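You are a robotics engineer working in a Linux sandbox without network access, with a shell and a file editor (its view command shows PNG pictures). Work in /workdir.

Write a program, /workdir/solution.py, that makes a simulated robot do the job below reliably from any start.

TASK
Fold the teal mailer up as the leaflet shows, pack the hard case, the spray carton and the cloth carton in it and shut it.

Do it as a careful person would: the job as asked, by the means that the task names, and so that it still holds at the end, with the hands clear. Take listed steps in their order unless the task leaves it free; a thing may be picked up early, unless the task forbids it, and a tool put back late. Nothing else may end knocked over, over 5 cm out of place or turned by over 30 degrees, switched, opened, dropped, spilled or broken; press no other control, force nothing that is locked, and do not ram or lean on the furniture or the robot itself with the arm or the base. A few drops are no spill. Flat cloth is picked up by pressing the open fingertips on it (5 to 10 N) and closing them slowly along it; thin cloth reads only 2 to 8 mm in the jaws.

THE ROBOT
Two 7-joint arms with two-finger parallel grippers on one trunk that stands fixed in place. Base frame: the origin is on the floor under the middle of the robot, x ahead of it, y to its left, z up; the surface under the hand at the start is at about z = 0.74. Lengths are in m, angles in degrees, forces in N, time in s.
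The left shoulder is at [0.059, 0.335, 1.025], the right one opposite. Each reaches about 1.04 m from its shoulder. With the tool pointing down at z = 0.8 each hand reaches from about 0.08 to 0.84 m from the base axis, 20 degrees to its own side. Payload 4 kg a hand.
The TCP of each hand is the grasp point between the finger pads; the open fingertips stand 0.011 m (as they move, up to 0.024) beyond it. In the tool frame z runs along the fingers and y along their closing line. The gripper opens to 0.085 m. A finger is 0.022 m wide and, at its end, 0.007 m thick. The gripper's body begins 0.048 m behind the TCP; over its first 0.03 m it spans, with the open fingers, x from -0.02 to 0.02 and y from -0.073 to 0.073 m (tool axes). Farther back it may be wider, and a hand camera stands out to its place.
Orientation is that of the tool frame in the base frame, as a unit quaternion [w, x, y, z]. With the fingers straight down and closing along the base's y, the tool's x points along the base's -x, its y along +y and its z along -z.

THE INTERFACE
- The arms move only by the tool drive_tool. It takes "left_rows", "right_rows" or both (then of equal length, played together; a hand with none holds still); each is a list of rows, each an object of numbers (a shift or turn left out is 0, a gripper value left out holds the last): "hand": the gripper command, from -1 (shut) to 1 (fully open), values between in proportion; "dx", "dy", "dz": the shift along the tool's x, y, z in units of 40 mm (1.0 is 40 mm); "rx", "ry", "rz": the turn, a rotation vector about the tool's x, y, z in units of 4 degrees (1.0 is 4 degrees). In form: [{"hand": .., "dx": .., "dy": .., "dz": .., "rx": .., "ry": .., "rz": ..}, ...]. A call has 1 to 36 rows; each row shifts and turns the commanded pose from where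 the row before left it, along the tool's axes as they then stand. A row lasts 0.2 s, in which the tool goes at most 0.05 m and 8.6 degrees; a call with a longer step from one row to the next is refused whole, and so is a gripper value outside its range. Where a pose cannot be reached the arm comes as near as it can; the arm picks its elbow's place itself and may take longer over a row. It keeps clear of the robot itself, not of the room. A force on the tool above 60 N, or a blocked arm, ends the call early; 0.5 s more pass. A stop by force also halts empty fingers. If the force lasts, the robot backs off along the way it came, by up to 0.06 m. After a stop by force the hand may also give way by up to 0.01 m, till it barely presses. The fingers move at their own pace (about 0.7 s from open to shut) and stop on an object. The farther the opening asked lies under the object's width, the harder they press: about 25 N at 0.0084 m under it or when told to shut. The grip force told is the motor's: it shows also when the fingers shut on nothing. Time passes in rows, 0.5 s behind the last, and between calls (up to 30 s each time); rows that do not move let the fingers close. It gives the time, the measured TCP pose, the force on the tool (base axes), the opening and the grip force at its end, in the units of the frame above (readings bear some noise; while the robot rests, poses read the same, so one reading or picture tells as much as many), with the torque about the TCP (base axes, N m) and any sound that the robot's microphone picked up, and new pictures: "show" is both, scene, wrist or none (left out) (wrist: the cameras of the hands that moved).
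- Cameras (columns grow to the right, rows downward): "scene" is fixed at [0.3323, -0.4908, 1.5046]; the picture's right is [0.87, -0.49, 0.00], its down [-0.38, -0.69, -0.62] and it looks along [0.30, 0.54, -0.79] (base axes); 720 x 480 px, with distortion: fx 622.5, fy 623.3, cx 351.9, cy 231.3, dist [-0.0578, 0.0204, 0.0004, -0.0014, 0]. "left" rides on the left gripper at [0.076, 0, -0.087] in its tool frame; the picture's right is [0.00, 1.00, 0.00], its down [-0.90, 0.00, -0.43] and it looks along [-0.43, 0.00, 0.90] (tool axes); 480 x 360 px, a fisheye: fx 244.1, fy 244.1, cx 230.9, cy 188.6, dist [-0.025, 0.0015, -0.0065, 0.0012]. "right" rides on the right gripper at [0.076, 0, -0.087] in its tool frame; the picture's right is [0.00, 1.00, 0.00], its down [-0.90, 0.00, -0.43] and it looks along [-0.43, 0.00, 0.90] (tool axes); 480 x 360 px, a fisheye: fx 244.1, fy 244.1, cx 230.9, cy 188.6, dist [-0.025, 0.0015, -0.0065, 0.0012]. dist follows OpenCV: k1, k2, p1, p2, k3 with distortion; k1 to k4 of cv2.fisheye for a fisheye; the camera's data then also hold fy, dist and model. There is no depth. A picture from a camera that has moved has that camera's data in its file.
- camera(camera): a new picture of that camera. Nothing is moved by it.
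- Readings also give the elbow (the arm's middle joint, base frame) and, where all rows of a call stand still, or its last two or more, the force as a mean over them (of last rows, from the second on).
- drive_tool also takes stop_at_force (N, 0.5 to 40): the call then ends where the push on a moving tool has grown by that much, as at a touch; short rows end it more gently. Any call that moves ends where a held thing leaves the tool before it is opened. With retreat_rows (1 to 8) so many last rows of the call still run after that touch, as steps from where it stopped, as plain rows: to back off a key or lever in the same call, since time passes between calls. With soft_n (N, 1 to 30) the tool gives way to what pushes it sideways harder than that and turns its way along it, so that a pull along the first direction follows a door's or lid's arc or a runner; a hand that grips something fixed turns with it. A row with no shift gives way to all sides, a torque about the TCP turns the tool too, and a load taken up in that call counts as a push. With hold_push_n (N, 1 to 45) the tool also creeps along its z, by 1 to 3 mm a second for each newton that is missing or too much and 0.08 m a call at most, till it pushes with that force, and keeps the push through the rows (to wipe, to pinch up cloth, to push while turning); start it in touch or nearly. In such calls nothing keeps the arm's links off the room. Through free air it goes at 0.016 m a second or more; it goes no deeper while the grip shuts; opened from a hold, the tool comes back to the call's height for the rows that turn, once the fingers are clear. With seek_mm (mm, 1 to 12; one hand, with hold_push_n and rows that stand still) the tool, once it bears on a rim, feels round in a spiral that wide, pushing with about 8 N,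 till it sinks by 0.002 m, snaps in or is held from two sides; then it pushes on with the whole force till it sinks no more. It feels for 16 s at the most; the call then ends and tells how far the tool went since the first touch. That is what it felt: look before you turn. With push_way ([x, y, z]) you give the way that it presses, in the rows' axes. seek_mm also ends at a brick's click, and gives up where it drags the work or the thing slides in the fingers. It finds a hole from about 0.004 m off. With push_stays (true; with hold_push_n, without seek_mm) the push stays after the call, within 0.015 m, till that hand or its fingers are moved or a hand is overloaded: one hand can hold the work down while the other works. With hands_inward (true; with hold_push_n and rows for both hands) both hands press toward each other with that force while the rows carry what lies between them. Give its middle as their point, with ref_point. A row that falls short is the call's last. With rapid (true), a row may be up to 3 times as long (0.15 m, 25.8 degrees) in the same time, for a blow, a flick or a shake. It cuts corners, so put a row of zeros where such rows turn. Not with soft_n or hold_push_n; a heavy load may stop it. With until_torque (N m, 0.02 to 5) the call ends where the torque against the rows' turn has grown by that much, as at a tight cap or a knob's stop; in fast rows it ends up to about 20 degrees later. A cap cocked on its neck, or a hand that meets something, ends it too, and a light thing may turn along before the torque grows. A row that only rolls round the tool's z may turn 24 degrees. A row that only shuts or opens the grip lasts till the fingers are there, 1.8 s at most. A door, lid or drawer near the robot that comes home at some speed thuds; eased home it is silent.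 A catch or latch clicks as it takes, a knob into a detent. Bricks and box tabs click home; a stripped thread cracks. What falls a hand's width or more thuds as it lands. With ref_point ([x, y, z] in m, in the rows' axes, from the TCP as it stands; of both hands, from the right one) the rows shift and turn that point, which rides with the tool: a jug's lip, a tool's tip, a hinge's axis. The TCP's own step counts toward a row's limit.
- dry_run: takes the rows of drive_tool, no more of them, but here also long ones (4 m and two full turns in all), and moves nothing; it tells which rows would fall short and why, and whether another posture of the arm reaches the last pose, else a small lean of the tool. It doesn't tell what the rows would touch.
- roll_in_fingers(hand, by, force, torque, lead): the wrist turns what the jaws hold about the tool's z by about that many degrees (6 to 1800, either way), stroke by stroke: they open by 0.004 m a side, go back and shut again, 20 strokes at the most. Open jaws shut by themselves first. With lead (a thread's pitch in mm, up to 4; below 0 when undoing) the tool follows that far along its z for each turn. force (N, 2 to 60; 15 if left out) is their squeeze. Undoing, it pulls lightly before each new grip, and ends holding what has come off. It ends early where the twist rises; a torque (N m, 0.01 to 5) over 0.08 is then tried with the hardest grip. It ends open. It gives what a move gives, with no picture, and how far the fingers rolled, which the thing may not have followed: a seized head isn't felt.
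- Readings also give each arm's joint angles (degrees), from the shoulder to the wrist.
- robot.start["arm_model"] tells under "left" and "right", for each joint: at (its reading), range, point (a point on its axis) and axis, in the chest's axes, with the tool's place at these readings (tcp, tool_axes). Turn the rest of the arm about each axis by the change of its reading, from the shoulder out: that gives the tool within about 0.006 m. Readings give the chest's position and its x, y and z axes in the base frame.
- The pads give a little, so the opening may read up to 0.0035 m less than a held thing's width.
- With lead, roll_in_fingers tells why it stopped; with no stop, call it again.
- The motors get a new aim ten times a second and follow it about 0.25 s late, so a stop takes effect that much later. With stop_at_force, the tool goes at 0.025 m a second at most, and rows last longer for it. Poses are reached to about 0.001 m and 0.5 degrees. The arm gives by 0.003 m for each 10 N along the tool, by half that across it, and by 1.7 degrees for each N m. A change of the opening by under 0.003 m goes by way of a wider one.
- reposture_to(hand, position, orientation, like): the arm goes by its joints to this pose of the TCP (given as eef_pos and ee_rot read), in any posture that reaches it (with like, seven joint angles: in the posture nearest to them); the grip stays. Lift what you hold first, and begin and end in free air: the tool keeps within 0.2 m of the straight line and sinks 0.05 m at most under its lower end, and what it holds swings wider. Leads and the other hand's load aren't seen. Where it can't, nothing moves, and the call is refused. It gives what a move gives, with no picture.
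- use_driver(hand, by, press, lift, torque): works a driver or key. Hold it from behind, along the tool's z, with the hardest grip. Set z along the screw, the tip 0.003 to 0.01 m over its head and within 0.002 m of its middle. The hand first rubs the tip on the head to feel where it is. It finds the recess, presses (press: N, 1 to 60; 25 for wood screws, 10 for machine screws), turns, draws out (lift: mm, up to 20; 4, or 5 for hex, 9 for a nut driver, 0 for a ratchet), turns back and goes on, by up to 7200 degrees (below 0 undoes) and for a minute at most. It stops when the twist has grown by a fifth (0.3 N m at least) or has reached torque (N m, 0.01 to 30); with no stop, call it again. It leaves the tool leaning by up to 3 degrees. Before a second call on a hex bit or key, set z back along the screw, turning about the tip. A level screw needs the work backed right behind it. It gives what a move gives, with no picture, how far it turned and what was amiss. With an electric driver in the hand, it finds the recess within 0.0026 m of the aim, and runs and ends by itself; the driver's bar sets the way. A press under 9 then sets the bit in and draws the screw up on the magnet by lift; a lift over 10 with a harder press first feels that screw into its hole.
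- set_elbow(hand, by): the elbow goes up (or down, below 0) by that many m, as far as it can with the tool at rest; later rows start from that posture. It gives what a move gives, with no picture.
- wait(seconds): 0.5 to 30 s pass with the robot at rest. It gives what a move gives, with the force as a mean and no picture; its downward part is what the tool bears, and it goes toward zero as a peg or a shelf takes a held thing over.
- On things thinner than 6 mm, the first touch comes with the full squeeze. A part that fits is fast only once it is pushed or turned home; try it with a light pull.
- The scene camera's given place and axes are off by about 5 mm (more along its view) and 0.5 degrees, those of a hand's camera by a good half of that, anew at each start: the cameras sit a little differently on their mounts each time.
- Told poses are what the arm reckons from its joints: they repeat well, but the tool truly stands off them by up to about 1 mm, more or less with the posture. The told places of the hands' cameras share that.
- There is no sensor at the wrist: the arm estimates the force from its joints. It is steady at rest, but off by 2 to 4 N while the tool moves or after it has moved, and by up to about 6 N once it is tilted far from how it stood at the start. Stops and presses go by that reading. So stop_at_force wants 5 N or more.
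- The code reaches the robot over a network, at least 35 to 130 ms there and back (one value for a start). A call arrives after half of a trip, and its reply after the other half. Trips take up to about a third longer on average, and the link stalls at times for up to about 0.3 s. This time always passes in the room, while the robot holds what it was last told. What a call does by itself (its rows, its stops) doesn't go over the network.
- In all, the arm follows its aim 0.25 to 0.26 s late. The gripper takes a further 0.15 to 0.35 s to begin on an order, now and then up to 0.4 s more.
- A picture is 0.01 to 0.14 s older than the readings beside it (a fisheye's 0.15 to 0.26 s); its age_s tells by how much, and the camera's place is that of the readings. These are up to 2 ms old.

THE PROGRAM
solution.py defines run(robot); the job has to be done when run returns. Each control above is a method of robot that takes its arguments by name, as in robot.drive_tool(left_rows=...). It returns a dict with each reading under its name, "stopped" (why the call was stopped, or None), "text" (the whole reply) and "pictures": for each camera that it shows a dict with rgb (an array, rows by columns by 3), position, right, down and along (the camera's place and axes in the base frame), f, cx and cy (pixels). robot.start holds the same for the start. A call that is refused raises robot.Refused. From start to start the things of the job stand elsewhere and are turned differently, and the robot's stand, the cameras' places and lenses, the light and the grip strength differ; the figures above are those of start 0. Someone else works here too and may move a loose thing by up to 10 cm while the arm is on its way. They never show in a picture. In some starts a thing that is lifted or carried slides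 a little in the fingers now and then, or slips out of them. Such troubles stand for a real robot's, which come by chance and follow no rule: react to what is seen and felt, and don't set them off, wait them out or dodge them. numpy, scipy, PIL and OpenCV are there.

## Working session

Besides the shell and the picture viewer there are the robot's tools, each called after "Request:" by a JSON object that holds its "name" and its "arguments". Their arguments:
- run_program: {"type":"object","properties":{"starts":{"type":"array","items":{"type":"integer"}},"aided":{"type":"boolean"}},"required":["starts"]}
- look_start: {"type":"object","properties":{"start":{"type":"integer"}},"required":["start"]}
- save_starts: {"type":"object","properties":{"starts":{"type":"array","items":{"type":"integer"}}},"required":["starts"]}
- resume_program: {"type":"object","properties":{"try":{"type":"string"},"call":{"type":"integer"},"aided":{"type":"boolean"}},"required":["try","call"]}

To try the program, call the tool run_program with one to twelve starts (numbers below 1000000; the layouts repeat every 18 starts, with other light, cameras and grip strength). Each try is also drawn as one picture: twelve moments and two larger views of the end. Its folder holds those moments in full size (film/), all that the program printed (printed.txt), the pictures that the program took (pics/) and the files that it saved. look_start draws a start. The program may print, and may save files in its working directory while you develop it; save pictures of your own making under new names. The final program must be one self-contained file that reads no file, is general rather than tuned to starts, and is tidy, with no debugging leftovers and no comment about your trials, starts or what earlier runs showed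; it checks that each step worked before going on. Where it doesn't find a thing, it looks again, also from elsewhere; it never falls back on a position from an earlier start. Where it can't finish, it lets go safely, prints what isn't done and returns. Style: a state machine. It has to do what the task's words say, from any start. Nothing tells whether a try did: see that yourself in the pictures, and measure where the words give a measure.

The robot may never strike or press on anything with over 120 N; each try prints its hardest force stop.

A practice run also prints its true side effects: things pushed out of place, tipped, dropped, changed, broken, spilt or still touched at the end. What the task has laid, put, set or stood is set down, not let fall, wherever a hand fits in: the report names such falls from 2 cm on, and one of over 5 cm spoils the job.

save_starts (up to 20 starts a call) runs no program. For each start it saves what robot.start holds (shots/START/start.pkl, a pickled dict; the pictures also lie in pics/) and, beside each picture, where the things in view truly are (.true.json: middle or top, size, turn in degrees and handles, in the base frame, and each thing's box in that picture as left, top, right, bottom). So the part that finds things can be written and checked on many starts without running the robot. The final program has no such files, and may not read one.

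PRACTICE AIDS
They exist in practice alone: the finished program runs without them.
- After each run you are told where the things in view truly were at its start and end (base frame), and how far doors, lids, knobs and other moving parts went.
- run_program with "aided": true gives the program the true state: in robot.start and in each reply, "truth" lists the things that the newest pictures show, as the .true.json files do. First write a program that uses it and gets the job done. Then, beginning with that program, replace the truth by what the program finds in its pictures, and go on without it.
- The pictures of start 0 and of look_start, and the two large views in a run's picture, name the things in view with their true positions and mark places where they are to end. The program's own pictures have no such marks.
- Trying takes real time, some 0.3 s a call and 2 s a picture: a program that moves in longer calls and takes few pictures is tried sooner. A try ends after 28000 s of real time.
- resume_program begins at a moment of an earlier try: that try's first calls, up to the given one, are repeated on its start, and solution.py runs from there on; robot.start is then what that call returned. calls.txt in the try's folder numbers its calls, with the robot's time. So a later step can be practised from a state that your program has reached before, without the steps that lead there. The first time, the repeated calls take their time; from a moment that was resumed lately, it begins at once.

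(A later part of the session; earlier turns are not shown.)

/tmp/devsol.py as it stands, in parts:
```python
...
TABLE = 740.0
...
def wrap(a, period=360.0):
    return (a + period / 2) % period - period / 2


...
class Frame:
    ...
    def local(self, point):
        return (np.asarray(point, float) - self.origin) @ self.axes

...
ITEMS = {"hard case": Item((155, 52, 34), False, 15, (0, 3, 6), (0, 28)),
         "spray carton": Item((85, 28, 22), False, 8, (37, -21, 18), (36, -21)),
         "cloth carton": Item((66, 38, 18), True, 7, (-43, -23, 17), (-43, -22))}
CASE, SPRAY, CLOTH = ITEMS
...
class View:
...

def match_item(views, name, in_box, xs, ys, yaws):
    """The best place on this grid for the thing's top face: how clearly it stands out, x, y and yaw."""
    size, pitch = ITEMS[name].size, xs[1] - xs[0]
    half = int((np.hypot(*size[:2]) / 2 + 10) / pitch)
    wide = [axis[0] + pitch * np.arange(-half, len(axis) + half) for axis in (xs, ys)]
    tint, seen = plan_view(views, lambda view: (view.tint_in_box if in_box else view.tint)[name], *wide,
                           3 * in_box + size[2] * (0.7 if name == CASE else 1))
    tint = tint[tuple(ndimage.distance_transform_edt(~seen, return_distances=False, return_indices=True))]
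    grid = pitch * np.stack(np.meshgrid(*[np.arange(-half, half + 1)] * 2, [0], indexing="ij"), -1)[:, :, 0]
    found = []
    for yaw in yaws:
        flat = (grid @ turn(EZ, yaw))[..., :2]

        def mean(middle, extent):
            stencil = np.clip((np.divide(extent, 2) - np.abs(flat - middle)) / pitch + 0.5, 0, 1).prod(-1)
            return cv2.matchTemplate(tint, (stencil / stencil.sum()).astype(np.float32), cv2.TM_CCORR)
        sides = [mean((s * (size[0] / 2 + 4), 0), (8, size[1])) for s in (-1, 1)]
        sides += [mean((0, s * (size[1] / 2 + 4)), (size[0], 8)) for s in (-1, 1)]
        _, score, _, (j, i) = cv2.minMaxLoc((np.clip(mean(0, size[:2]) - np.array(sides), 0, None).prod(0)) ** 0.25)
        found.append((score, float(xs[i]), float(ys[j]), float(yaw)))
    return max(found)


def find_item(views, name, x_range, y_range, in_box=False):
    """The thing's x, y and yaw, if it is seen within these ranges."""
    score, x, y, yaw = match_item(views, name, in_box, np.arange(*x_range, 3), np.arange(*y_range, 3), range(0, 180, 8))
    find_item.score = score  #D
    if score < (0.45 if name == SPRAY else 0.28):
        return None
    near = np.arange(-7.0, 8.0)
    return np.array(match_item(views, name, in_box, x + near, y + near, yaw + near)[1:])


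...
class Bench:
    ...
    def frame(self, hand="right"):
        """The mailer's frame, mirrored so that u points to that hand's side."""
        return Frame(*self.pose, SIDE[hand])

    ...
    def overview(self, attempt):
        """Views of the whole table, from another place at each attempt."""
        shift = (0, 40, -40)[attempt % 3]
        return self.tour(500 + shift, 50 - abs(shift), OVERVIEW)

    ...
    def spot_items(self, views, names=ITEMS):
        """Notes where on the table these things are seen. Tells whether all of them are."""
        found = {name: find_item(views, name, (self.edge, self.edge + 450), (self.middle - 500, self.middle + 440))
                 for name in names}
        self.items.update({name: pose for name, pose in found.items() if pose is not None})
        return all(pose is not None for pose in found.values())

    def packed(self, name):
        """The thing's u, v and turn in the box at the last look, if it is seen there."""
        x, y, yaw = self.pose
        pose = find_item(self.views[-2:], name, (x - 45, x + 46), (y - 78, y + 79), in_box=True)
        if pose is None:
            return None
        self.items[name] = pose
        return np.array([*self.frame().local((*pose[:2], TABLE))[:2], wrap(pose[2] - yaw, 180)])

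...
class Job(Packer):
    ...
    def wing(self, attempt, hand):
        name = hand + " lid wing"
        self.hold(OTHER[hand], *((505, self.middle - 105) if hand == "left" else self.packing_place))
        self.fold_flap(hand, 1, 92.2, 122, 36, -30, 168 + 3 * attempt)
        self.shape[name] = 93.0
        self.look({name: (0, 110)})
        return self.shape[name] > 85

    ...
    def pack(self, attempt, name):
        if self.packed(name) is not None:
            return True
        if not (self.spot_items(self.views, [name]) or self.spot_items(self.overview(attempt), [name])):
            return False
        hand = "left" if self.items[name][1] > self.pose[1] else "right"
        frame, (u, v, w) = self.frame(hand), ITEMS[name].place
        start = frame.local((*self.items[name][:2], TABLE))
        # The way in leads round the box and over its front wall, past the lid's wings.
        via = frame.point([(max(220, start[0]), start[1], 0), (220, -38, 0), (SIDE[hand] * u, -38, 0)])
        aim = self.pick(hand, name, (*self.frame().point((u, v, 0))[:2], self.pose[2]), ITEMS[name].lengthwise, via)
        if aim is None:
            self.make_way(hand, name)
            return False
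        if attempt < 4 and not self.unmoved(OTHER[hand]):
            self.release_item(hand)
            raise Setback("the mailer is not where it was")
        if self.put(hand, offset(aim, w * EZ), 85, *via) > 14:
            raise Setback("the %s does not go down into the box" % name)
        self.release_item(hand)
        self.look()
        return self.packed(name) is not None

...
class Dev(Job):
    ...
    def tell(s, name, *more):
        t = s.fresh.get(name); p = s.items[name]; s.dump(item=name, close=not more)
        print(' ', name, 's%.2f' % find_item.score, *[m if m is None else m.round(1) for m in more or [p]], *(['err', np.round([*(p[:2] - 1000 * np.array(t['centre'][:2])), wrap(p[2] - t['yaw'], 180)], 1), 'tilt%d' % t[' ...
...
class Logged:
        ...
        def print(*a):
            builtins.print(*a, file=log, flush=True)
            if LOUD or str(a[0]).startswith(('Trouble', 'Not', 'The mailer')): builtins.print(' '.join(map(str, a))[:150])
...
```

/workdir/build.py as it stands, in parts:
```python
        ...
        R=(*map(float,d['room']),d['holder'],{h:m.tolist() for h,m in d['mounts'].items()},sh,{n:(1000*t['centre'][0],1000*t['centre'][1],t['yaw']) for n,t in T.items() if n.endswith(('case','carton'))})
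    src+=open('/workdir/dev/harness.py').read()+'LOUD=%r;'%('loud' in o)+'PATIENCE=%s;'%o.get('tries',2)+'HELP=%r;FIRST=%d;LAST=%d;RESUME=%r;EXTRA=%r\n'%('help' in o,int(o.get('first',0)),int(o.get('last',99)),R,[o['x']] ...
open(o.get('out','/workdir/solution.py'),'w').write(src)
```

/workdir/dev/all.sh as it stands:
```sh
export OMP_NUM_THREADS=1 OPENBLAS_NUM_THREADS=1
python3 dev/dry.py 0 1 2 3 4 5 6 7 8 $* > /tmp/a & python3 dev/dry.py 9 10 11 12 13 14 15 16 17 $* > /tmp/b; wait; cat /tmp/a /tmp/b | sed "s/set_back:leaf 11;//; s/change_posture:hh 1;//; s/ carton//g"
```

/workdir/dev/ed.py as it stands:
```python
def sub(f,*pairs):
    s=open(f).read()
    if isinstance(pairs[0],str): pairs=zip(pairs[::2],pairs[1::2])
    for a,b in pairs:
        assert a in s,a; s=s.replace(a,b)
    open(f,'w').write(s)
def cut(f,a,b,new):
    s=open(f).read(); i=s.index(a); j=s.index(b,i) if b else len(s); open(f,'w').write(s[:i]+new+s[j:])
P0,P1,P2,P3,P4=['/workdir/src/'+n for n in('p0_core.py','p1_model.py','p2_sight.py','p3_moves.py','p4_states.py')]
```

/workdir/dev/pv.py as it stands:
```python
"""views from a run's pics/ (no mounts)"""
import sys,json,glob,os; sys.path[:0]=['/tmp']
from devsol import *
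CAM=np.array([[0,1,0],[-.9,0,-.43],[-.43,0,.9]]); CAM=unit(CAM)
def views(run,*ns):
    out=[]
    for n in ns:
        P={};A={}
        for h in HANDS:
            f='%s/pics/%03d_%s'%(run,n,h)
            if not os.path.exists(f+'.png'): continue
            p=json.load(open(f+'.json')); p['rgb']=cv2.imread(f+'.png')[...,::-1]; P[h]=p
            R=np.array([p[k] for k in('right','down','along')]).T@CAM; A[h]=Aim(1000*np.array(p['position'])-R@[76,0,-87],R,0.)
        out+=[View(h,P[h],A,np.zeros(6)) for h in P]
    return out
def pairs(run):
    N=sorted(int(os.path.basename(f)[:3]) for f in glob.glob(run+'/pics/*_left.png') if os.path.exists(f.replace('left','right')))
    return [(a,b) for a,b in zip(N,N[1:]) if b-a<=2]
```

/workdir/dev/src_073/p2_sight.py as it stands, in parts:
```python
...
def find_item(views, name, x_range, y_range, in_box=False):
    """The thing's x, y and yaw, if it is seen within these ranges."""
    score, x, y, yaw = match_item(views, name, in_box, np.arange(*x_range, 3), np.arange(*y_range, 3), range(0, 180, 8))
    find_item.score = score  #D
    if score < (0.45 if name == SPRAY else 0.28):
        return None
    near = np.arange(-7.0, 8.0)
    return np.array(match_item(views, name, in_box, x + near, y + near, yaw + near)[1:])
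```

View /tmp/m.png

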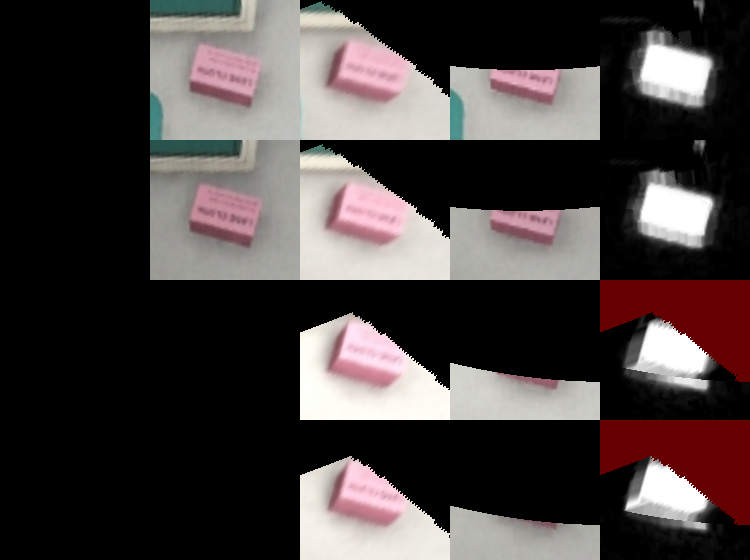

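```bash
cd /workdir && python3 - <<'E'
import sys; sys.path.insert(0,'dev')
from ed import *
sub(P2,'''def match_item(views, name, in_box, xs, ys, yaws):
    """The best place on this grid for the thing's top face: how clearly it stands out, x, y and yaw."""
    size, pitch = ITEMS[name].size, xs[1] - xs[0]
    half = int((np.hypot(*size[:2]) / 2 + 10) / pitch)''','''def match_item(views, name, in_box, xs, ys, yaws, border=8):
    """The best place on this grid for the thing's top face: how clearly it stands out from its border, x, y and yaw."""
    size, pitch = ITEMS[name].size, xs[1] - xs[0]
    half = int((np.hypot(*size[:2]) / 2 + border + 2) / pitch)''',
'''[mean((s * (size[0] / 2 + 4), 0), (8, size[1])) for''','''[mean((s * (size[0] + border) / 2, 0), (border, size[1])) for''',
'''[mean((0, s * (size[1] / 2 + 4)), (size[0], 8)) for''','''[mean((0, s * (size[1] + border) / 2), (size[0], border)) for''',
'''    score, x, y, yaw = match_item(views, name, in_box, np.arange(*x_range, 3), np.arange(*y_range, 3), range(0, 180, 8))
''','''    # Seen at a slant, a coloured thing's own sides would fill a narrow border.
    score, x, y, yaw = match_item(views, name, in_box, np.arange(*x_range, 3), np.arange(*y_range, 3),
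                                  range(0, 180, 8), 8 if in_box or name == SPRAY else 18)
''')
sub(P3,'''        found = {name: find_item(views, name, (self.edge, self.edge + 450), (self.middle - 500, self.middle + 440))
                 for name in names}
        self.items.update({name: pose for name, pose in found.items() if pose is not None})
        return all(pose is not None for pose in found.values())
''','''        found = {}
        for name in names:
            pose = find_item(views, name, (self.edge, self.edge + 450), (self.middle - 500, self.middle + 440))
            if pose is not None and np.any(np.abs(self.frame().local((*pose[:2], TABLE))[:2]) > (103, 57)):
                found[name] = pose
        self.items.update(found)
        return len(found) == len(names)
''','Notes where on the table these things are seen.','Notes where on the table, outside the mailer, these things are seen.',
'''        self.items[name] = pose
        return np.array([*self.frame()''','''        self.items.pop(name, None)
        return np.array([*self.frame()''')
sub(P4,'''        if not (self.spot_items(self.views, [name]) or self.spot_items(self.overview(attempt), [name])):
            return False
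''','''        if attempt > 1 or not self.spot_items(self.views, [name]):
            self.spot_items(self.overview(attempt), [name])
''','168 + 3 * attempt','167.5 + 2 * attempt')
sub('dev/harness.py',"p = s.items[name]; s.dump","p = s.items.get(name); t = p is not None and t; s.dump")
E
python3 build.py out=/tmp/devsol.py; cat > dev/evt.py <<'E'
"""table search margins from pics: survey (present) and last look before shutting (absent)"""
import sys; sys.path[:0]=['/workdir/dev']
from pv import *
from multiprocessing import Pool
EM={0:(300,0),1:(250,0),2:(300,0),3:(350,50),4:(300,0),5:(400,0),6:(400,0),7:(300,0),8:(300,0),9:(350,100),10:(250,0),11:(350,50),12:(400,0),13:(300,0),14:(350,50),15:(400,0),16:(300,0),17:(350,50)}
def one(r):
    E,M=EM[int(r.split('start')[1])%18]; M+=40; P=pairs(r); xs,ys=np.arange(E,E+450,3),np.arange(M-500,M+440,3); o=r[5:].replace('start','')
    V=views(r,*P[0])
    for n in (CASE,CLOTH):
        a,b=(match_item(V,n,False,xs,ys,range(0,180,8),k) for k in (8,18)); o+=' %s %.2f>%.2f d%d,%d'%(n[0],a[0],b[0],np.hypot(a[1]-b[1],a[2]-b[2]),abs(wrap(a[3]-b[3],180)))
    o+=' s %.2f | absent'%match_item(V,SPRAY,False,xs,ys,range(0,180,8))[0]
    V=views(r,*P[-1])
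    for n in ITEMS:
        b=match_item(V,n,False,xs,ys,range(0,180,8),8 if n==SPRAY else 18); o+=' %.2f'%b[0]+('(%d,%d)'%(b[1]-E,b[2]-M) if b[0]>(.38 if n==SPRAY else .22) else '')
    return o
with Pool(3) as p: print('\n'.join(p.map(one,sys.argv[1:])))
E
time OMP_NUM_THREADS=1 python3 dev/evt.py runs/074_* runs/073_* runs/070_* runs/064_* runs/062_*
```

```text
074_10024 h 0.73>0.84 d0,0 c 0.54>0.70 d0,0 s 0.67 | absent 0.16 0.19 0.03
074_1009 h 0.76>0.87 d0,0 c 0.60>0.75 d0,0 s 0.74 | absent 0.18 0.23 0.02
074_11015 h 0.77>0.86 d0,0 c 0.59>0.76 d0,0 s 0.75 | absent 0.18 0.20 0.02
074_12006 h 0.77>0.86 d0,0 c 0.65>0.78 d0,0 s 0.80 | absent 0.17 0.26 0.01
074_2020 h 0.72>0.81 d0,0 c 0.56>0.74 d0,0 s 0.80 | absent 0.18 0.20 0.05
074_3031 h 0.82>0.88 d3,0 c 0.63>0.79 d0,0 s 0.76 | absent 0.17 0.18 0.04
074_4004 h 0.76>0.87 d0,0 c 0.60>0.74 d0,0 s 0.72 | absent 0.17 0.18 0.02
074_5014 h 0.76>0.87 d0,0 c 0.65>0.78 d0,0 s 0.74 | absent 0.17 0.17 0.06
074_6024 h 0.75>0.87 d0,0 c 0.55>0.73 d0,0 s 0.71 | absent 0.19 0.24 0.02
074_7015 h 0.84>0.89 d0,0 c 0.59>0.73 d3,0 s 0.76 | absent 0.18 0.18 0.04
074_8024 h 0.67>0.82 d0,0 c 0.56>0.67 d0,0 s 0.75 | absent 0.19 0.30 0.02
074_9015 h 0.73>0.83 d0,0 c 0.44>0.65 d4,24 s 0.66 | absent 0.19 0.25 0.02
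073_54 h 0.69>0.81 d0,0 c 0.59>0.74 d0,0 s 0.74 | absent 0.18 0.17 0.03
073_56 h 0.74>0.84 d0,0 c 0.61>0.77 d0,0 s 0.72 | absent 0.17 0.27 0.04
073_57 h 0.70>0.83 d0,0 c 0.64>0.80 d0,0 s 0.79 | absent 0.19 0.26 0.02
073_59 h 0.73>0.85 d0,0 c 0.60>0.76 d3,0 s 0.77 | absent 0.19 0.28 0.02
073_60 h 0.78>0.87 d0,0 c 0.54>0.72 d0,0 s 0.75 | absent 0.19 0.27 0.02
073_61 h 0.77>0.86 d0,0 c 0.44>0.64 d0,8 s 0.63 | absent 0.19 0.18 0.02
073_63 h 0.69>0.86 d0,0 c 0.60>0.77 d0,0 s 0.71 | absent 0.18 0.23 0.01
073_65 h 0.76>0.85 d0,0 c 0.54>0.72 d0,0 s 0.69 | absent 0.19 0.24 0.03
070_22 h 0.75>0.85 d0,0 c 0.51>0.69 d3,0 s 0.67 | absent 0.16 0.18 0.01
070_28 h 0.80>0.87 d0,0 c 0.66>0.79 d0,0 s 0.70 | absent 0.18 0.23 0.03
070_34 h 0.72>0.84 d0,0 c 0.51>0.70 d0,8 s 0.71 | absent 0.17 0.21 0.05
070_35 h 0.76>0.85 d0,0 c 0.57>0.76 d0,0 s 0.79 | absent 0.18 0.23 0.04
070_37 h 0.77>0.86 d0,8 c 0.42>0.52 d0,0 s 0.75 | absent 0.19 0.16 0.04
070_44 h 0.80>0.86 d3,0 c 0.59>0.68 d0,0 s 0.65 | absent 0.16 0.24 0.02
070_49 h 0.77>0.87 d0,0 c 0.47>0.65 d0,0 s 0.64 | absent 0.18 0.19 0.02
070_50 h 0.76>0.88 d0,0 c 0.62>0.72 d0,0 s 0.75 | absent 0.17 0.31 0.03
064_26 h 0.75>0.84 d0,0 c 0.58>0.69 d0,0 s 0.68 | absent 0.84(228,316) 0.41(63,-386) 0.54(102,-359)
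064_31 h 0.75>0.83 d0,0 c 0.49>0.60 d0,0 s 0.68 | absent 0.18 0.19 0.01
064_32 h 0.72>0.85 d0,0 c 0.52>0.63 d0,0 s 0.67 | absent 0.18 0.20 0.02
064_33 h 0.74>0.83 d0,0 c 0.33>0.54 d0,32 s 0.77 | absent 0.20 0.23 0.02
064_38 h 0.75>0.85 d0,0 c 0.64>0.77 d0,0 s 0.71 | absent 0.16 0.19 0.03
064_41 h 0.81>0.87 d0,0 c 0.63>0.77 d0,0 s 0.70 | absent 0.19 0.23 0.02
064_47 h 0.74>0.85 d0,0 c 0.52>0.68 d0,0 s 0.61 | absent 0.18 0.22 0.03
064_52 h 0.73>0.84 d0,0 c 0.59>0.76 d0,0 s 0.78 | absent 0.17 0.18 0.02
062_18 h 0.83>0.89 d0,0 c 0.54>0.72 d0,8 s 0.72 | absent 0.17 0.17 0.02
062_19 h 0.75>0.86 d0,0 c 0.56>0.74 d0,0 s 0.71 | absent 0.19 0.15 0.02
062_20 h 0.83>0.89 d0,0 c 0.63>0.76 d0,0 s 0.74 | absent 0.49(360,-185) 0.34 0.46(369,-197)
062_21 h 0.73>0.86 d0,0 c 0.62>0.76 d0,0 s 0.77 | absent 0.17 0.23 0.02
062_24 h 0.79>0.87 d0,0 c 0.62>0.76 d0,0 s 0.56 | absent 0.17 0.26 0.02
062_25 h 0.78>0.86 d0,0 c 0.64>0.78 d0,0 s 0.79 | absent 0.17 0.16 0.03
062_27 h 0.70>0.86 d0,0 c 0.62>0.77 d0,0 s 0.71 | absent 0.18 0.23 0.01
062_30 h 0.74>0.87 d3,0 c 0.66>0.81 d0,0 s 0.73 | absent 0.19 0.21 0.02
real	0m38.956s
user	1m15.161s
sys	0m0.989s
```

```bash
cd /workdir && python3 - <<'E'
import sys; sys.path.insert(0,'dev')
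from ed import *
sub(P2,'x + near, y + near, yaw + near)','x + near, y + near, yaw + np.arange(-36, 37))','else 0.28)','else 0.32)')
E
python3 build.py help; time OMP_NUM_THREADS=1 python3 dev/evc.py runs/073_* runs/070_* runs/064_* runs/062_* 2>&1 | cut -c1-200 | tail -30
```

```text
('hard case', False) 40 [(0.88, '19/21'), (0.88, '31/20'), (0.88, '37/20')]
('cloth carton', False) 75 [(0.67, '26/14'), (0.69, '26/08'), (0.7, '26/12')]
('spray carton', False) 66 [(0.68, '47/26'), (0.69, '47/24'), (0.7, '24/01')]
('hard case', True) 92 [(0.76, '31/31'), (0.76, '38/31'), (0.76, '59/32')]
('spray carton', 'absent') 62 [(-0.14, ''), (-0.13, ''), (-0.11, '')]
('cloth carton', 'absent') 62 [(-0.01, ''), (-0.01, ''), (-0.01, '')]
('spray carton', True) 31 [(0.68, '47/28'), (0.7, '19/28'), (0.7, '22/26')]
('cloth carton', True) 30 [(0.66, '28/30'), (0.66, '37/32'), (0.67, '30/30')]
real	5m11.778s
user	5m9.019s
sys	0m0.509s
```

```bash
cd /workdir && python3 build.py out=/tmp/devsol.py; cat > /tmp/t.py <<'E'
import sys,time; sys.path[:0]=['/workdir/dev']
from pv import *
r='runs/074_start9015'
for ns in [(300,301),(303,304),(307,309),(311,312),(315,316),(322,323),(328,329),(332,333)]:
    V=views(r,*ns); t=time.time(); p=find_item(V,CLOTH,(400,850),(-460,480)); print(ns,p,round(find_item.score,2),round(time.time()-t,1))
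t=time.time(); find_item(V,CASE,(400,640),(-120,120)); print(time.time()-t)
E
OMP_NUM_THREADS=1 python3 /tmp/t.py; python3 build.py help && sh dev/all.sh m 2>&1 | cut -c1-220 | tail -30; python3 build.py tries=9; awk 'length>120' src/*.py | grep -v '#D'
```

```text
(300, 301) [ 806. -136.   52.] 0.43 0.5
(303, 304) [ 810. -141.   77.] 0.63 0.5
(307, 309) [ 811. -142.   75.] 0.45 0.4
(311, 312) [ 809. -141.   76.] 0.65 0.4
(315, 316) [ 812. -140.   77.] 0.41 0.5
(322, 323) [ 805. -136.   51.] 0.39 0.5
(328, 329) [ 810. -142.   77.] 0.64 0.5
(332, 333) [ 811. -142.   75.] 0.41 0.5
0.910560131072998
0 300 0 t965    clearance 24 ;
1 250 0 t929 
2 300 0 t956    clearance 27 ;   clearance 0 ; Not clot [ 604. -152.    0.] ;   clearance 17 ;
3 350 50 t958    clearance 0 ; Not spra [ 617. -122.   90.] ;   clearance 28 ;
4 300 0 t960    clearance 0 ; Not spra [ 608. -180.   90.] ;
5 400 0 t933   clearance 0 ; Not clot [ 611. -163.    0.] ;   clearance 27 ;
6 400 0 t930   clearance 7 ; Not clot [ 671. -133. -158.] ;   clearance 21 ;
7 300 0 t955    clearance 22 ;   clearance 0 ; Not clot [ 614. -141.    0.] ;
8 300 0 t994    clearance 0 ; Not clot [ 607. -170.    0.] ;
9 350 100 t928  pick:wall 11; snap:wall 11; change_posture:wall 11;   clearance 19 ;   clearance 14 ;
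10 250 0 t920 
11 350 50 t931    clearance 28 ;   clearance 27 ;   clearance 0 ; Not clot [646. -95. 101.] ;
12 400 0 t868   clearance 15 ;
13 300 0 t981    clearance 27 ;   clearance 0 ; Not clot [ 604. -152.    0.] ;   clearance 17 ;
14 350 50 t960    clearance 0 ; Not clot [ 617. -122.    0.] ;
15 400 0 t865 
16 300 0 t1019    clearance 0 ; Not clot [ 607. -170.    0.] ;
17 350 50 t987  Not spra [ 455. -292.   90.] ; Not clot [ 460. -198.    0.] ; Trouble while packing the spray: the cloth cannot be set ;   clearance 26 ;
```

Request:
{"name": "run_program", "arguments": {"starts": [100023,100041,200007,200009,300009,300011,400005,400007,500001,500009,600005,600019], "aided": false}}

```text
start 100023: the program ran to its end; ended at 869 s after 286 calls; force stops 0; side effects: none; picture: runs/075_start100023/film.png
truly, at the start (base frame, m): teal mailer middle [0.518, 0.019, 0.741], turned -92.0 degrees; hard case middle [0.465, 0.401, 0.757], turned -91.0 degrees; teal mailer inside top [0.522, 0.019, 0.743], turned -92.0 degrees; spray carton middle [0.447, -0.331, 0.751], turned -74.0 degrees; cloth carton middle [0.811, -0.143, 0.749], turned 75.0 degrees; teal mailer left wall top middle [0.525, 0.189, 0.741], turned to 0.0 degrees (shut 90.0, open 0.0); teal mailer left inner wall middle [0.526, 0.223, 0.741], turned to 0.0 degrees (shut 90.0, open 0.0); teal mailer left outer wall middle [0.523, 0.154, 0.741], turned to -0.0 degrees (shut 90.0, open 0.0); teal mailer left front ear middle [0.436, 0.148, 0.741], turned to -0.0 degrees (shut 90.0, open 0.0); teal mailer left back ear middle [0.61, 0.141, 0.741], turned to 0.0 degrees (shut 90.0, open 0.0); teal mailer right inner wall middle [0.51, -0.185, 0.741], turned to 0.0 degrees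 (shut 90.0, open 0.0); teal mailer right wall top middle [0.511, -0.15, 0.741], turned to 0.0 degrees (shut 90.0, open 0.0); teal mailer front wall middle [0.43, 0.023, 0.741], turned to 0.0 degrees (shut 90.0, open 0.0); teal mailer right outer wall middle [0.513, -0.115, 0.741], turned to -0.0 degrees (shut 90.0, open 0.0); teal mailer left lid wing middle [0.697, 0.128, 0.741], turned to 0.0 degrees (shut 90.0, open 0.0); hand nut middle [0.623, -0.49, 0.878], turned -90.0 degrees
truly, at the end (base frame, m): teal mailer right wall top middle [0.479, -0.117, 0.805], turned to 89.7 degrees (shut 90.0, open 0.0); teal mailer left wall top middle [0.486, 0.083, 0.805], turned to 89.4 degrees (shut 90.0, open 0.0); teal mailer right lid wing middle [0.48, -0.108, 0.779], turned to 91.0 degrees (shut 90.0, open 0.0); teal mailer right outer wall middle [0.478, -0.12, 0.773], turned to 89.6 degrees (shut 90.0, open 0.0); teal mailer left outer wall middle [0.486, 0.087, 0.773], turned to 89.6 degrees (shut 90.0, open 0.0); teal mailer left lid wing middle [0.487, 0.074, 0.779], turned to 93.4 degrees (shut 90.0, open 0.0); teal mailer right inner wall middle [0.479, -0.113, 0.774], turned to 89.6 degrees (shut 90.0, open 0.0); teal mailer left inner wall middle [0.486, 0.08, 0.774], turned to 90.0 degrees (shut 90.0, open 0.0); teal mailer lid middle [0.483, -0.017, 0.802], turned to 91.2 degrees (shut 90.0, open 0.0); teal mailer front wall middle [0.425, -0.015, 0.773], turned to 89.2 degrees (shut 90.0, open 0.0); teal mailer tuck flap middle [0.428, -0.015, 0.772], turned to 88.4 degrees (shut 90.0, open 0.0); teal mailer back wall middle [0.538, -0.019, 0.773], turned to 91.2 degrees (shut 90.0, open 0.0); hand nut middle [0.623, -0.49, 0.878], turned -90.0 degrees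; clamp flange middle [0.623, -0.49, 0.859], turned -90.0 degrees; new wheel middle [0.623, -0.49, 0.84], turned -90.0 degrees; worn wheel middle [0.678, -0.345, 0.754], turned -50.0 degrees
truly, parts that move: teal mailer left wall top turns from 90 (shut) to 0 (open) degrees: 0 at the start, -0.7 to 99.2 on the way, 89.4 at the end; teal mailer left inner wall turns from 90 (shut) to 0 (open) degrees: 0 at the start, -0.3 to 98.8 on the way, 90 at the end; teal mailer left outer wall turns from 90 (shut) to 0 (open) degrees: -0 at the start, -2.9 to 90.4 on the way, 89.6 at the end; teal mailer left front ear turns from 90 (shut) to 0 (open) degrees: -0 at the start, -0 to 151.7 on the way, 89.5 at the end; teal mailer left back ear turns from 90 (shut) to 0 (open) degrees: 0 at the start, -77.5 to 158 on the way, 89.5 at the end; teal mailer right inner wall turns from 90 (shut) to 0 (open) degrees: 0 at the start, 0 to 99 on the way, 89.6 at the end; teal mailer right wall top turns from 90 (shut) to 0 (open) degrees: 0 at the start, 0 to 98.9 on the way, 89.7 at the end; teal mailer front wall turns from 90 (shut) to 0 (open) degrees: 0 at the start, -3.2 to 89.8 on the way, 89.2 at the end
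The mailer is folded, packed and shut.

start 100041: the program ran to its end; ended at 842 s after 284 calls; force stops 0; side effects: none; picture: runs/075_start100041/film.png
truly, at the start (base frame, m): teal mailer middle [0.518, 0.019, 0.741], turned -92.0 degrees; hard case middle [0.465, 0.401, 0.757], turned -91.0 degrees; teal mailer inside top [0.522, 0.019, 0.743], turned -92.0 degrees; spray carton middle [0.447, -0.331, 0.751], turned -74.0 degrees; cloth carton middle [0.811, -0.143, 0.749], turned 75.0 degrees; teal mailer right inner wall middle [0.51, -0.185, 0.741], turned to 0.0 degrees (shut 90.0, open 0.0); teal mailer left inner wall middle [0.526, 0.223, 0.741], turned to 0.0 degrees (shut 90.0, open 0.0); teal mailer left wall top middle [0.525, 0.189, 0.741], turned to 0.0 degrees (shut 90.0, open 0.0); teal mailer right wall top middle [0.511, -0.15, 0.741], turned to 0.0 degrees (shut 90.0, open 0.0); teal mailer left outer wall middle [0.523, 0.154, 0.741], turned to -0.0 degrees (shut 90.0, open 0.0); teal mailer left front ear middle [0.437, 0.148, 0.741], turned to -0.0 degrees (shut 90.0, open 0.0); teal mailer right outer wall middle [0.513, -0.116, 0.741], turned to -0.0 degrees (shut 90.0, open 0.0); hand nut middle [0.623, -0.49, 0.878], turned -90.0 degrees; teal mailer right front ear middle [0.427, -0.102, 0.741], turned to -0.0 degrees (shut 90.0, open 0.0); clamp flange middle [0.623, -0.49, 0.859], turned -90.0 degrees; teal mailer left back ear middle [0.61, 0.141, 0.741], turned to 0.0 degrees (shut 90.0, open 0.0)
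truly, at the end (base frame, m): teal mailer right wall top middle [0.478, -0.119, 0.805], turned to 89.3 degrees (shut 90.0, open 0.0); teal mailer left wall top middle [0.483, 0.082, 0.805], turned to 89.9 degrees (shut 90.0, open 0.0); teal mailer right outer wall middle [0.478, -0.122, 0.773], turned to 89.6 degrees (shut 90.0, open 0.0); teal mailer right lid wing middle [0.479, -0.109, 0.779], turned to 94.2 degrees (shut 90.0, open 0.0); teal mailer left outer wall middle [0.484, 0.085, 0.773], turned to 89.6 degrees (shut 90.0, open 0.0); teal mailer left lid wing middle [0.484, 0.072, 0.779], turned to 93.3 degrees (shut 90.0, open 0.0); teal mailer right inner wall middle [0.478, -0.115, 0.774], turned to 90.0 degrees (shut 90.0, open 0.0); teal mailer left inner wall middle [0.483, 0.078, 0.774], turned to 89.5 degrees (shut 90.0, open 0.0); teal mailer lid middle [0.481, -0.018, 0.802], turned to 91.2 degrees (shut 90.0, open 0.0); teal mailer front wall middle [0.424, -0.017, 0.773], turned to 89.1 degrees (shut 90.0, open 0.0); teal mailer tuck flap middle [0.427, -0.017, 0.772], turned to 88.4 degrees (shut 90.0, open 0.0); teal mailer back wall middle [0.537, -0.02, 0.773], turned to 91.2 degrees (shut 90.0, open 0.0); hand nut middle [0.623, -0.49, 0.878], turned -90.0 degrees; clamp flange middle [0.623, -0.49, 0.859], turned -90.0 degrees; new wheel middle [0.623, -0.49, 0.84], turned -90.0 degrees; worn wheel middle [0.678, -0.345, 0.754], turned -50.0 degrees
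truly, parts that move: teal mailer right inner wall turns from 90 (shut) to 0 (open) degrees: 0 at the start, 0 to 99.7 on the way, 90 at the end; teal mailer left inner wall turns from 90 (shut) to 0 (open) degrees: 0 at the start, 0 to 108.4 on the way, 89.5 at the end; teal mailer left wall top turns from 90 (shut) to 0 (open) degrees: 0 at the start, -0.7 to 99.1 on the way, 89.9 at the end; teal mailer right wall top turns from 90 (shut) to 0 (open) degrees: 0 at the start, 0 to 99.3 on the way, 89.3 at the end; teal mailer left outer wall turns from 90 (shut) to 0 (open) degrees: -0 at the start, -1.6 to 90.4 on the way, 89.6 at the end; teal mailer left front ear turns from 90 (shut) to 0 (open) degrees: -0 at the start, -0 to 149.7 on the way, 89.5 at the end; teal mailer right outer wall turns from 90 (shut) to 0 (open) degrees: -0 at the start, -0 to 90.4 on the way, 89.6 at the end; teal mailer right front ear turns from 90 (shut) to 0 (open) degrees: -0 at the start, -1.1 to 152.5 on the way, 89.5 at the end
The mailer is folded, packed and shut.

start 200007: the program ran to its end; ended at 896 s after 302 calls; force stops 0; side effects: none; picture: runs/075_start200007/film.png
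truly, at the start (base frame, m): teal mailer middle [0.539, 0.206, 0.741], turned -159.0 degrees; hard case middle [0.519, 0.518, 0.757], turned 21.0 degrees; teal mailer inside top [0.541, 0.202, 0.743], turned -159.0 degrees; spray carton middle [0.483, -0.116, 0.751], turned -82.0 degrees; cloth carton middle [0.494, -0.236, 0.749], turned 20.0 degrees; teal mailer front wall middle [0.508, 0.288, 0.741], turned to 0.0 degrees (shut 90.0, open 0.0); teal mailer left front ear middle [0.625, 0.331, 0.741], turned to -0.0 degrees (shut 90.0, open 0.0); teal mailer right front ear middle [0.392, 0.242, 0.741], turned to -0.0 degrees (shut 90.0, open 0.0); teal mailer right lid wing middle [0.494, 0.001, 0.741], turned to 0.0 degrees (shut 90.0, open 0.0); teal mailer left outer wall middle [0.665, 0.254, 0.741], turned to -0.0 degrees (shut 90.0, open 0.0); teal mailer right back ear middle [0.453, 0.08, 0.741], turned to 0.0 degrees (shut 90.0, open 0.0); teal mailer left wall top middle [0.698, 0.266, 0.741], turned to 0.0 degrees (shut 90.0, open 0.0); teal mailer tuck flap middle [0.631, -0.035, 0.741], turned to -0.0 degrees (shut 90.0, open 0.0); teal mailer right outer wall middle [0.413, 0.158, 0.741], turned to -0.0 degrees (shut 90.0, open 0.0); teal mailer lid middle [0.601, 0.043, 0.741], turned to -0.0 degrees (shut 90.0, open 0.0); hand nut middle [0.573, -0.39, 0.878], turned -90.0 degrees
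truly, at the end (base frame, m): teal mailer right wall top middle [0.454, -0.102, 0.805], turned to 87.6 degrees (shut 90.0, open 0.0); teal mailer left wall top middle [0.464, 0.098, 0.804], turned to 90.9 degrees (shut 90.0, open 0.0); teal mailer right lid wing middle [0.455, -0.093, 0.779], turned to 92.5 degrees (shut 90.0, open 0.0); teal mailer right outer wall middle [0.454, -0.105, 0.773], turned to 89.6 degrees (shut 90.0, open 0.0); teal mailer right inner wall middle [0.454, -0.098, 0.774], turned to 91.8 degrees (shut 90.0, open 0.0); teal mailer left outer wall middle [0.464, 0.102, 0.773], turned to 89.6 degrees (shut 90.0, open 0.0); teal mailer left lid wing middle [0.464, 0.089, 0.779], turned to 92.7 degrees (shut 90.0, open 0.0); teal mailer left inner wall middle [0.464, 0.095, 0.773], turned to 88.5 degrees (shut 90.0, open 0.0); teal mailer lid middle [0.459, -0.002, 0.802], turned to 91.2 degrees (shut 90.0, open 0.0); hand nut middle [0.573, -0.39, 0.878], turned -90.0 degrees; clamp flange middle [0.573, -0.39, 0.859], turned -90.0 degrees; teal mailer front wall middle [0.402, 0.001, 0.773], turned to 89.1 degrees (shut 90.0, open 0.0); teal mailer tuck flap middle [0.405, 0.001, 0.772], turned to 88.4 degrees (shut 90.0, open 0.0); new wheel middle [0.573, -0.39, 0.84], turned -90.0 degrees; teal mailer back wall middle [0.515, -0.005, 0.773], turned to 91.2 degrees (shut 90.0, open 0.0); polishing wheel middle [0.573, -0.39, 0.812], turned -90.0 degrees
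truly, parts that move: teal mailer front wall turns from 90 (shut) to 0 (open) degrees: 0 at the start, -3.1 to 89.9 on the way, 89.1 at the end; teal mailer left front ear turns from 90 (shut) to 0 (open) degrees: -0 at the start, -0 to 150.4 on the way, 89.5 at the end; teal mailer right front ear turns from 90 (shut) to 0 (open) degrees: -0 at the start, -1.2 to 153.2 on the way, 89.5 at the end; teal mailer right lid wing turns from 90 (shut) to 0 (open) degrees: 0 at the start, 0 to 156.8 on the way, 92.5 at the end; teal mailer left outer wall turns from 90 (shut) to 0 (open) degrees: -0 at the start, -2 to 90.4 on the way, 89.6 at the end; teal mailer right back ear turns from 90 (shut) to 0 (open) degrees: 0 at the start, -77.3 to 157.9 on the way, 89.5 at the end; teal mailer left wall top turns from 90 (shut) to 0 (open) degrees: 0 at the start, -0.6 to 99.1 on the way, 90.9 at the end; teal mailer tuck flap turns from 90 (shut) to 0 (open) degrees: -0 at the start, -0 to 122.3 on the way, 88.4 at the end
The mailer is folded, packed and shut.

start 200009: the program ran to its end; ended at 866 s after 280 calls; force stops 0; side effects: none; picture: runs/075_start200009/film.png
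truly, at the start (base frame, m): teal mailer middle [0.516, 0.104, 0.741], turned -63.0 degrees; hard case middle [0.606, 0.43, 0.757], turned 59.0 degrees; teal mailer inside top [0.52, 0.106, 0.743], turned -63.0 degrees; spray carton middle [0.443, -0.209, 0.751], turned 22.0 degrees; cloth carton middle [0.707, -0.139, 0.749], turned 101.0 degrees; teal mailer right front ear middle [0.496, -0.046, 0.741], turned to -0.0 degrees (shut 90.0, open 0.0); teal mailer right inner wall middle [0.61, -0.077, 0.741], turned to 0.0 degrees (shut 90.0, open 0.0); teal mailer right wall top middle [0.594, -0.047, 0.741], turned to 0.0 degrees (shut 90.0, open 0.0); teal mailer right outer wall middle [0.578, -0.016, 0.741], turned to -0.0 degrees (shut 90.0, open 0.0); worn wheel middle [0.628, -0.295, 0.754], turned -50.0 degrees; teal mailer right back ear middle [0.65, 0.033, 0.741], turned to 0.0 degrees (shut 90.0, open 0.0); hand nut middle [0.573, -0.44, 0.878], turned -90.0 degrees; teal mailer front wall middle [0.438, 0.064, 0.741], turned to 0.0 degrees (shut 90.0, open 0.0); clamp flange middle [0.573, -0.44, 0.859], turned -90.0 degrees; new wheel middle [0.573, -0.44, 0.84], turned -90.0 degrees; teal mailer left wall top middle [0.439, 0.255, 0.741], turned to 0.0 degrees (shut 90.0, open 0.0)
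truly, at the end (base frame, m): teal mailer right wall top middle [0.446, -0.103, 0.805], turned to 89.8 degrees (shut 90.0, open 0.0); teal mailer left wall top middle [0.461, 0.097, 0.804], turned to 91.1 degrees (shut 90.0, open 0.0); teal mailer right outer wall middle [0.446, -0.106, 0.773], turned to 89.6 degrees (shut 90.0, open 0.0); teal mailer right lid wing middle [0.447, -0.093, 0.779], turned to 93.7 degrees (shut 90.0, open 0.0); teal mailer right inner wall middle [0.446, -0.099, 0.774], turned to 89.5 degrees (shut 90.0, open 0.0); teal mailer left outer wall middle [0.462, 0.1, 0.773], turned to 89.6 degrees (shut 90.0, open 0.0); teal mailer left lid wing middle [0.462, 0.087, 0.779], turned to 93.9 degrees (shut 90.0, open 0.0); teal mailer left inner wall middle [0.461, 0.093, 0.773], turned to 88.2 degrees (shut 90.0, open 0.0); teal mailer lid middle [0.454, -0.003, 0.802], turned to 91.2 degrees (shut 90.0, open 0.0); hand nut middle [0.573, -0.44, 0.878], turned -90.0 degrees; teal mailer front wall middle [0.397, 0.002, 0.773], turned to 89.1 degrees (shut 90.0, open 0.0); teal mailer tuck flap middle [0.4, 0.001, 0.772], turned to 88.4 degrees (shut 90.0, open 0.0); clamp flange middle [0.573, -0.44, 0.859], turned -90.0 degrees; teal mailer back wall middle [0.509, -0.007, 0.773], turned to 91.2 degrees (shut 90.0, open 0.0); new wheel middle [0.573, -0.44, 0.84], turned -90.0 degrees; polishing wheel middle [0.573, -0.44, 0.812], turned -90.0 degrees
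truly, parts that move: teal mailer right front ear turns from 90 (shut) to 0 (open) degrees: -0 at the start, -7.1 to 150.5 on the way, 89.5 at the end; teal mailer right inner wall turns from 90 (shut) to 0 (open) degrees: 0 at the start, 0 to 98.6 on the way, 89.5 at the end; teal mailer right wall top turns from 90 (shut) to 0 (open) degrees: 0 at the start, 0 to 99.1 on the way, 89.8 at the end; teal mailer right outer wall turns from 90 (shut) to 0 (open) degrees: -0 at the start, -0 to 90.4 on the way, 89.6 at the end; teal mailer right back ear turns from 90 (shut) to 0 (open) degrees: 0 at the start, -77.3 to 155.7 on the way, 89.5 at the end; teal mailer front wall turns from 90 (shut) to 0 (open) degrees: 0 at the start, -2.9 to 89.7 on the way, 89.1 at the end; teal mailer left wall top turns from 90 (shut) to 0 (open) degrees: 0 at the start, -0.8 to 98.6 on the way, 91.1 at the end; teal mailer left back ear turns from 90 (shut) to 0 (open) degrees: 0 at the start, -77.3 to 157.8 on the way, 90.1 at the end
The mailer is folded, packed and shut.

start 300009: the program ran to its end; ended at 880 s after 295 calls; force stops 0; side effects: none; picture: runs/075_start300009/film.png
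truly, at the start (base frame, m): teal mailer middle [0.494, 0.117, 0.741], turned -51.0 degrees; hard case middle [0.627, 0.423, 0.757], turned 153.0 degrees; teal mailer inside top [0.497, 0.12, 0.743], turned -51.0 degrees; spray carton middle [0.616, -0.168, 0.751], turned -138.0 degrees; cloth carton middle [0.487, -0.201, 0.749], turned 77.0 degrees; teal mailer left lid wing middle [0.556, 0.317, 0.741], turned to 0.0 degrees (shut 90.0, open 0.0); teal mailer left back ear middle [0.482, 0.269, 0.741], turned to 0.0 degrees (shut 90.0, open 0.0); teal mailer lid middle [0.629, 0.227, 0.741], turned to -0.0 degrees (shut 90.0, open 0.0); teal mailer back wall middle [0.562, 0.173, 0.741], turned to -0.0 degrees (shut 90.0, open 0.0); teal mailer tuck flap middle [0.693, 0.28, 0.741], turned to -0.0 degrees (shut 90.0, open 0.0); teal mailer left outer wall middle [0.408, 0.222, 0.741], turned to -0.0 degrees (shut 90.0, open 0.0); teal mailer left wall top middle [0.386, 0.249, 0.741], turned to -0.0 degrees (shut 90.0, open 0.0); teal mailer left inner wall middle [0.365, 0.275, 0.741], turned to 0.0 degrees (shut 90.0, open 0.0); teal mailer right front ear middle [0.505, -0.034, 0.741], turned to -0.0 degrees (shut 90.0, open 0.0); teal mailer right lid wing middle [0.702, 0.138, 0.741], turned to 0.0 degrees (shut 90.0, open 0.0); teal mailer left front ear middle [0.348, 0.159, 0.741], turned to -0.0 degrees (shut 90.0, open 0.0)
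truly, at the end (base frame, m): teal mailer right wall top middle [0.455, -0.101, 0.804], turned to 90.9 degrees (shut 90.0, open 0.0); teal mailer left wall top middle [0.461, 0.1, 0.805], turned to 90.4 degrees (shut 90.0, open 0.0); teal mailer right lid wing middle [0.457, -0.091, 0.779], turned to 92.9 degrees (shut 90.0, open 0.0); teal mailer right outer wall middle [0.455, -0.104, 0.773], turned to 89.6 degrees (shut 90.0, open 0.0); teal mailer left lid wing middle [0.461, 0.09, 0.779], turned to 93.1 degrees (shut 90.0, open 0.0); teal mailer left outer wall middle [0.461, 0.103, 0.773], turned to 89.6 degrees (shut 90.0, open 0.0); teal mailer right inner wall middle [0.456, -0.097, 0.773], turned to 88.5 degrees (shut 90.0, open 0.0); teal mailer left inner wall middle [0.461, 0.096, 0.773], turned to 89.0 degrees (shut 90.0, open 0.0); teal mailer lid middle [0.458, 0.0, 0.802], turned to 91.2 degrees (shut 90.0, open 0.0); hand nut middle [0.573, -0.44, 0.878], turned -90.0 degrees; teal mailer front wall middle [0.401, 0.001, 0.773], turned to 89.2 degrees (shut 90.0, open 0.0); teal mailer tuck flap middle [0.404, 0.001, 0.772], turned to 88.4 degrees (shut 90.0, open 0.0); clamp flange middle [0.573, -0.44, 0.859], turned -90.0 degrees; teal mailer back wall middle [0.514, -0.002, 0.773], turned to 91.2 degrees (shut 90.0, open 0.0); new wheel middle [0.573, -0.44, 0.84], turned -90.0 degrees; polishing wheel middle [0.573, -0.44, 0.812], turned -90.0 degrees
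truly, parts that move: teal mailer left lid wing turns from 90 (shut) to 0 (open) degrees: 0 at the start, 0 to 160.4 on the way, 93.1 at the end; teal mailer left back ear turns from 90 (shut) to 0 (open) degrees: 0 at the start, -77 to 157.3 on the way, 89.5 at the end; teal mailer lid turns from 90 (shut) to 0 (open) degrees: -0 at the start, -60.8 to 91.2 on the way, 91.2 at the end; teal mailer back wall turns from 90 (shut) to 0 (open) degrees: -0 at the start, -0.5 to 161.8 on the way, 91.2 at the end; teal mailer tuck flap turns from 90 (shut) to 0 (open) degrees: -0 at the start, -0 to 122.6 on the way, 88.4 at the end; teal mailer left outer wall turns from 90 (shut) to 0 (open) degrees: -0 at the start, -1.5 to 90.4 on the way, 89.6 at the end; teal mailer left wall top turns from 90 (shut) to 0 (open) degrees: -0 at the start, -0.7 to 99.2 on the way, 90.4 at the end; teal mailer left inner wall turns from 90 (shut) to 0 (open) degrees: 0 at the start, 0 to 99.7 on the way, 89 at the end
The mailer is folded, packed and shut.

start 300011: the program ran to its end; ended at 880 s after 299 calls; force stops 0; side effects: none; picture: runs/075_start300011/film.png
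truly, at the start (base frame, m): teal mailer middle [0.579, 0.064, 0.741], turned -109.0 degrees; hard case middle [0.646, 0.354, 0.757], turned 2.0 degrees; teal mailer inside top [0.583, 0.063, 0.743], turned -109.0 degrees; spray carton middle [0.446, -0.168, 0.751], turned -41.0 degrees; cloth carton middle [0.551, -0.232, 0.749], turned -42.0 degrees; teal mailer left front ear middle [0.538, 0.21, 0.741], turned to -0.0 degrees (shut 90.0, open 0.0); teal mailer right inner wall middle [0.513, -0.129, 0.741], turned to 0.0 degrees (shut 90.0, open 0.0); teal mailer left inner wall middle [0.646, 0.257, 0.741], turned to 0.0 degrees (shut 90.0, open 0.0); teal mailer left wall top middle [0.635, 0.224, 0.741], turned to 0.0 degrees (shut 90.0, open 0.0); teal mailer right wall top middle [0.524, -0.097, 0.741], turned to 0.0 degrees (shut 90.0, open 0.0); teal mailer left outer wall middle [0.623, 0.192, 0.741], turned to -0.0 degrees (shut 90.0, open 0.0); teal mailer right outer wall middle [0.535, -0.064, 0.741], turned to -0.0 degrees (shut 90.0, open 0.0); teal mailer right back ear middle [0.62, -0.082, 0.741], turned to 0.0 degrees (shut 90.0, open 0.0); teal mailer right front ear middle [0.457, -0.026, 0.741], turned to -0.0 degrees (shut 90.0, open 0.0); teal mailer front wall middle [0.496, 0.093, 0.741], turned to 0.0 degrees (shut 90.0, open 0.0); teal mailer left back ear middle [0.702, 0.154, 0.741], turned to 0.0 degrees (shut 90.0, open 0.0)
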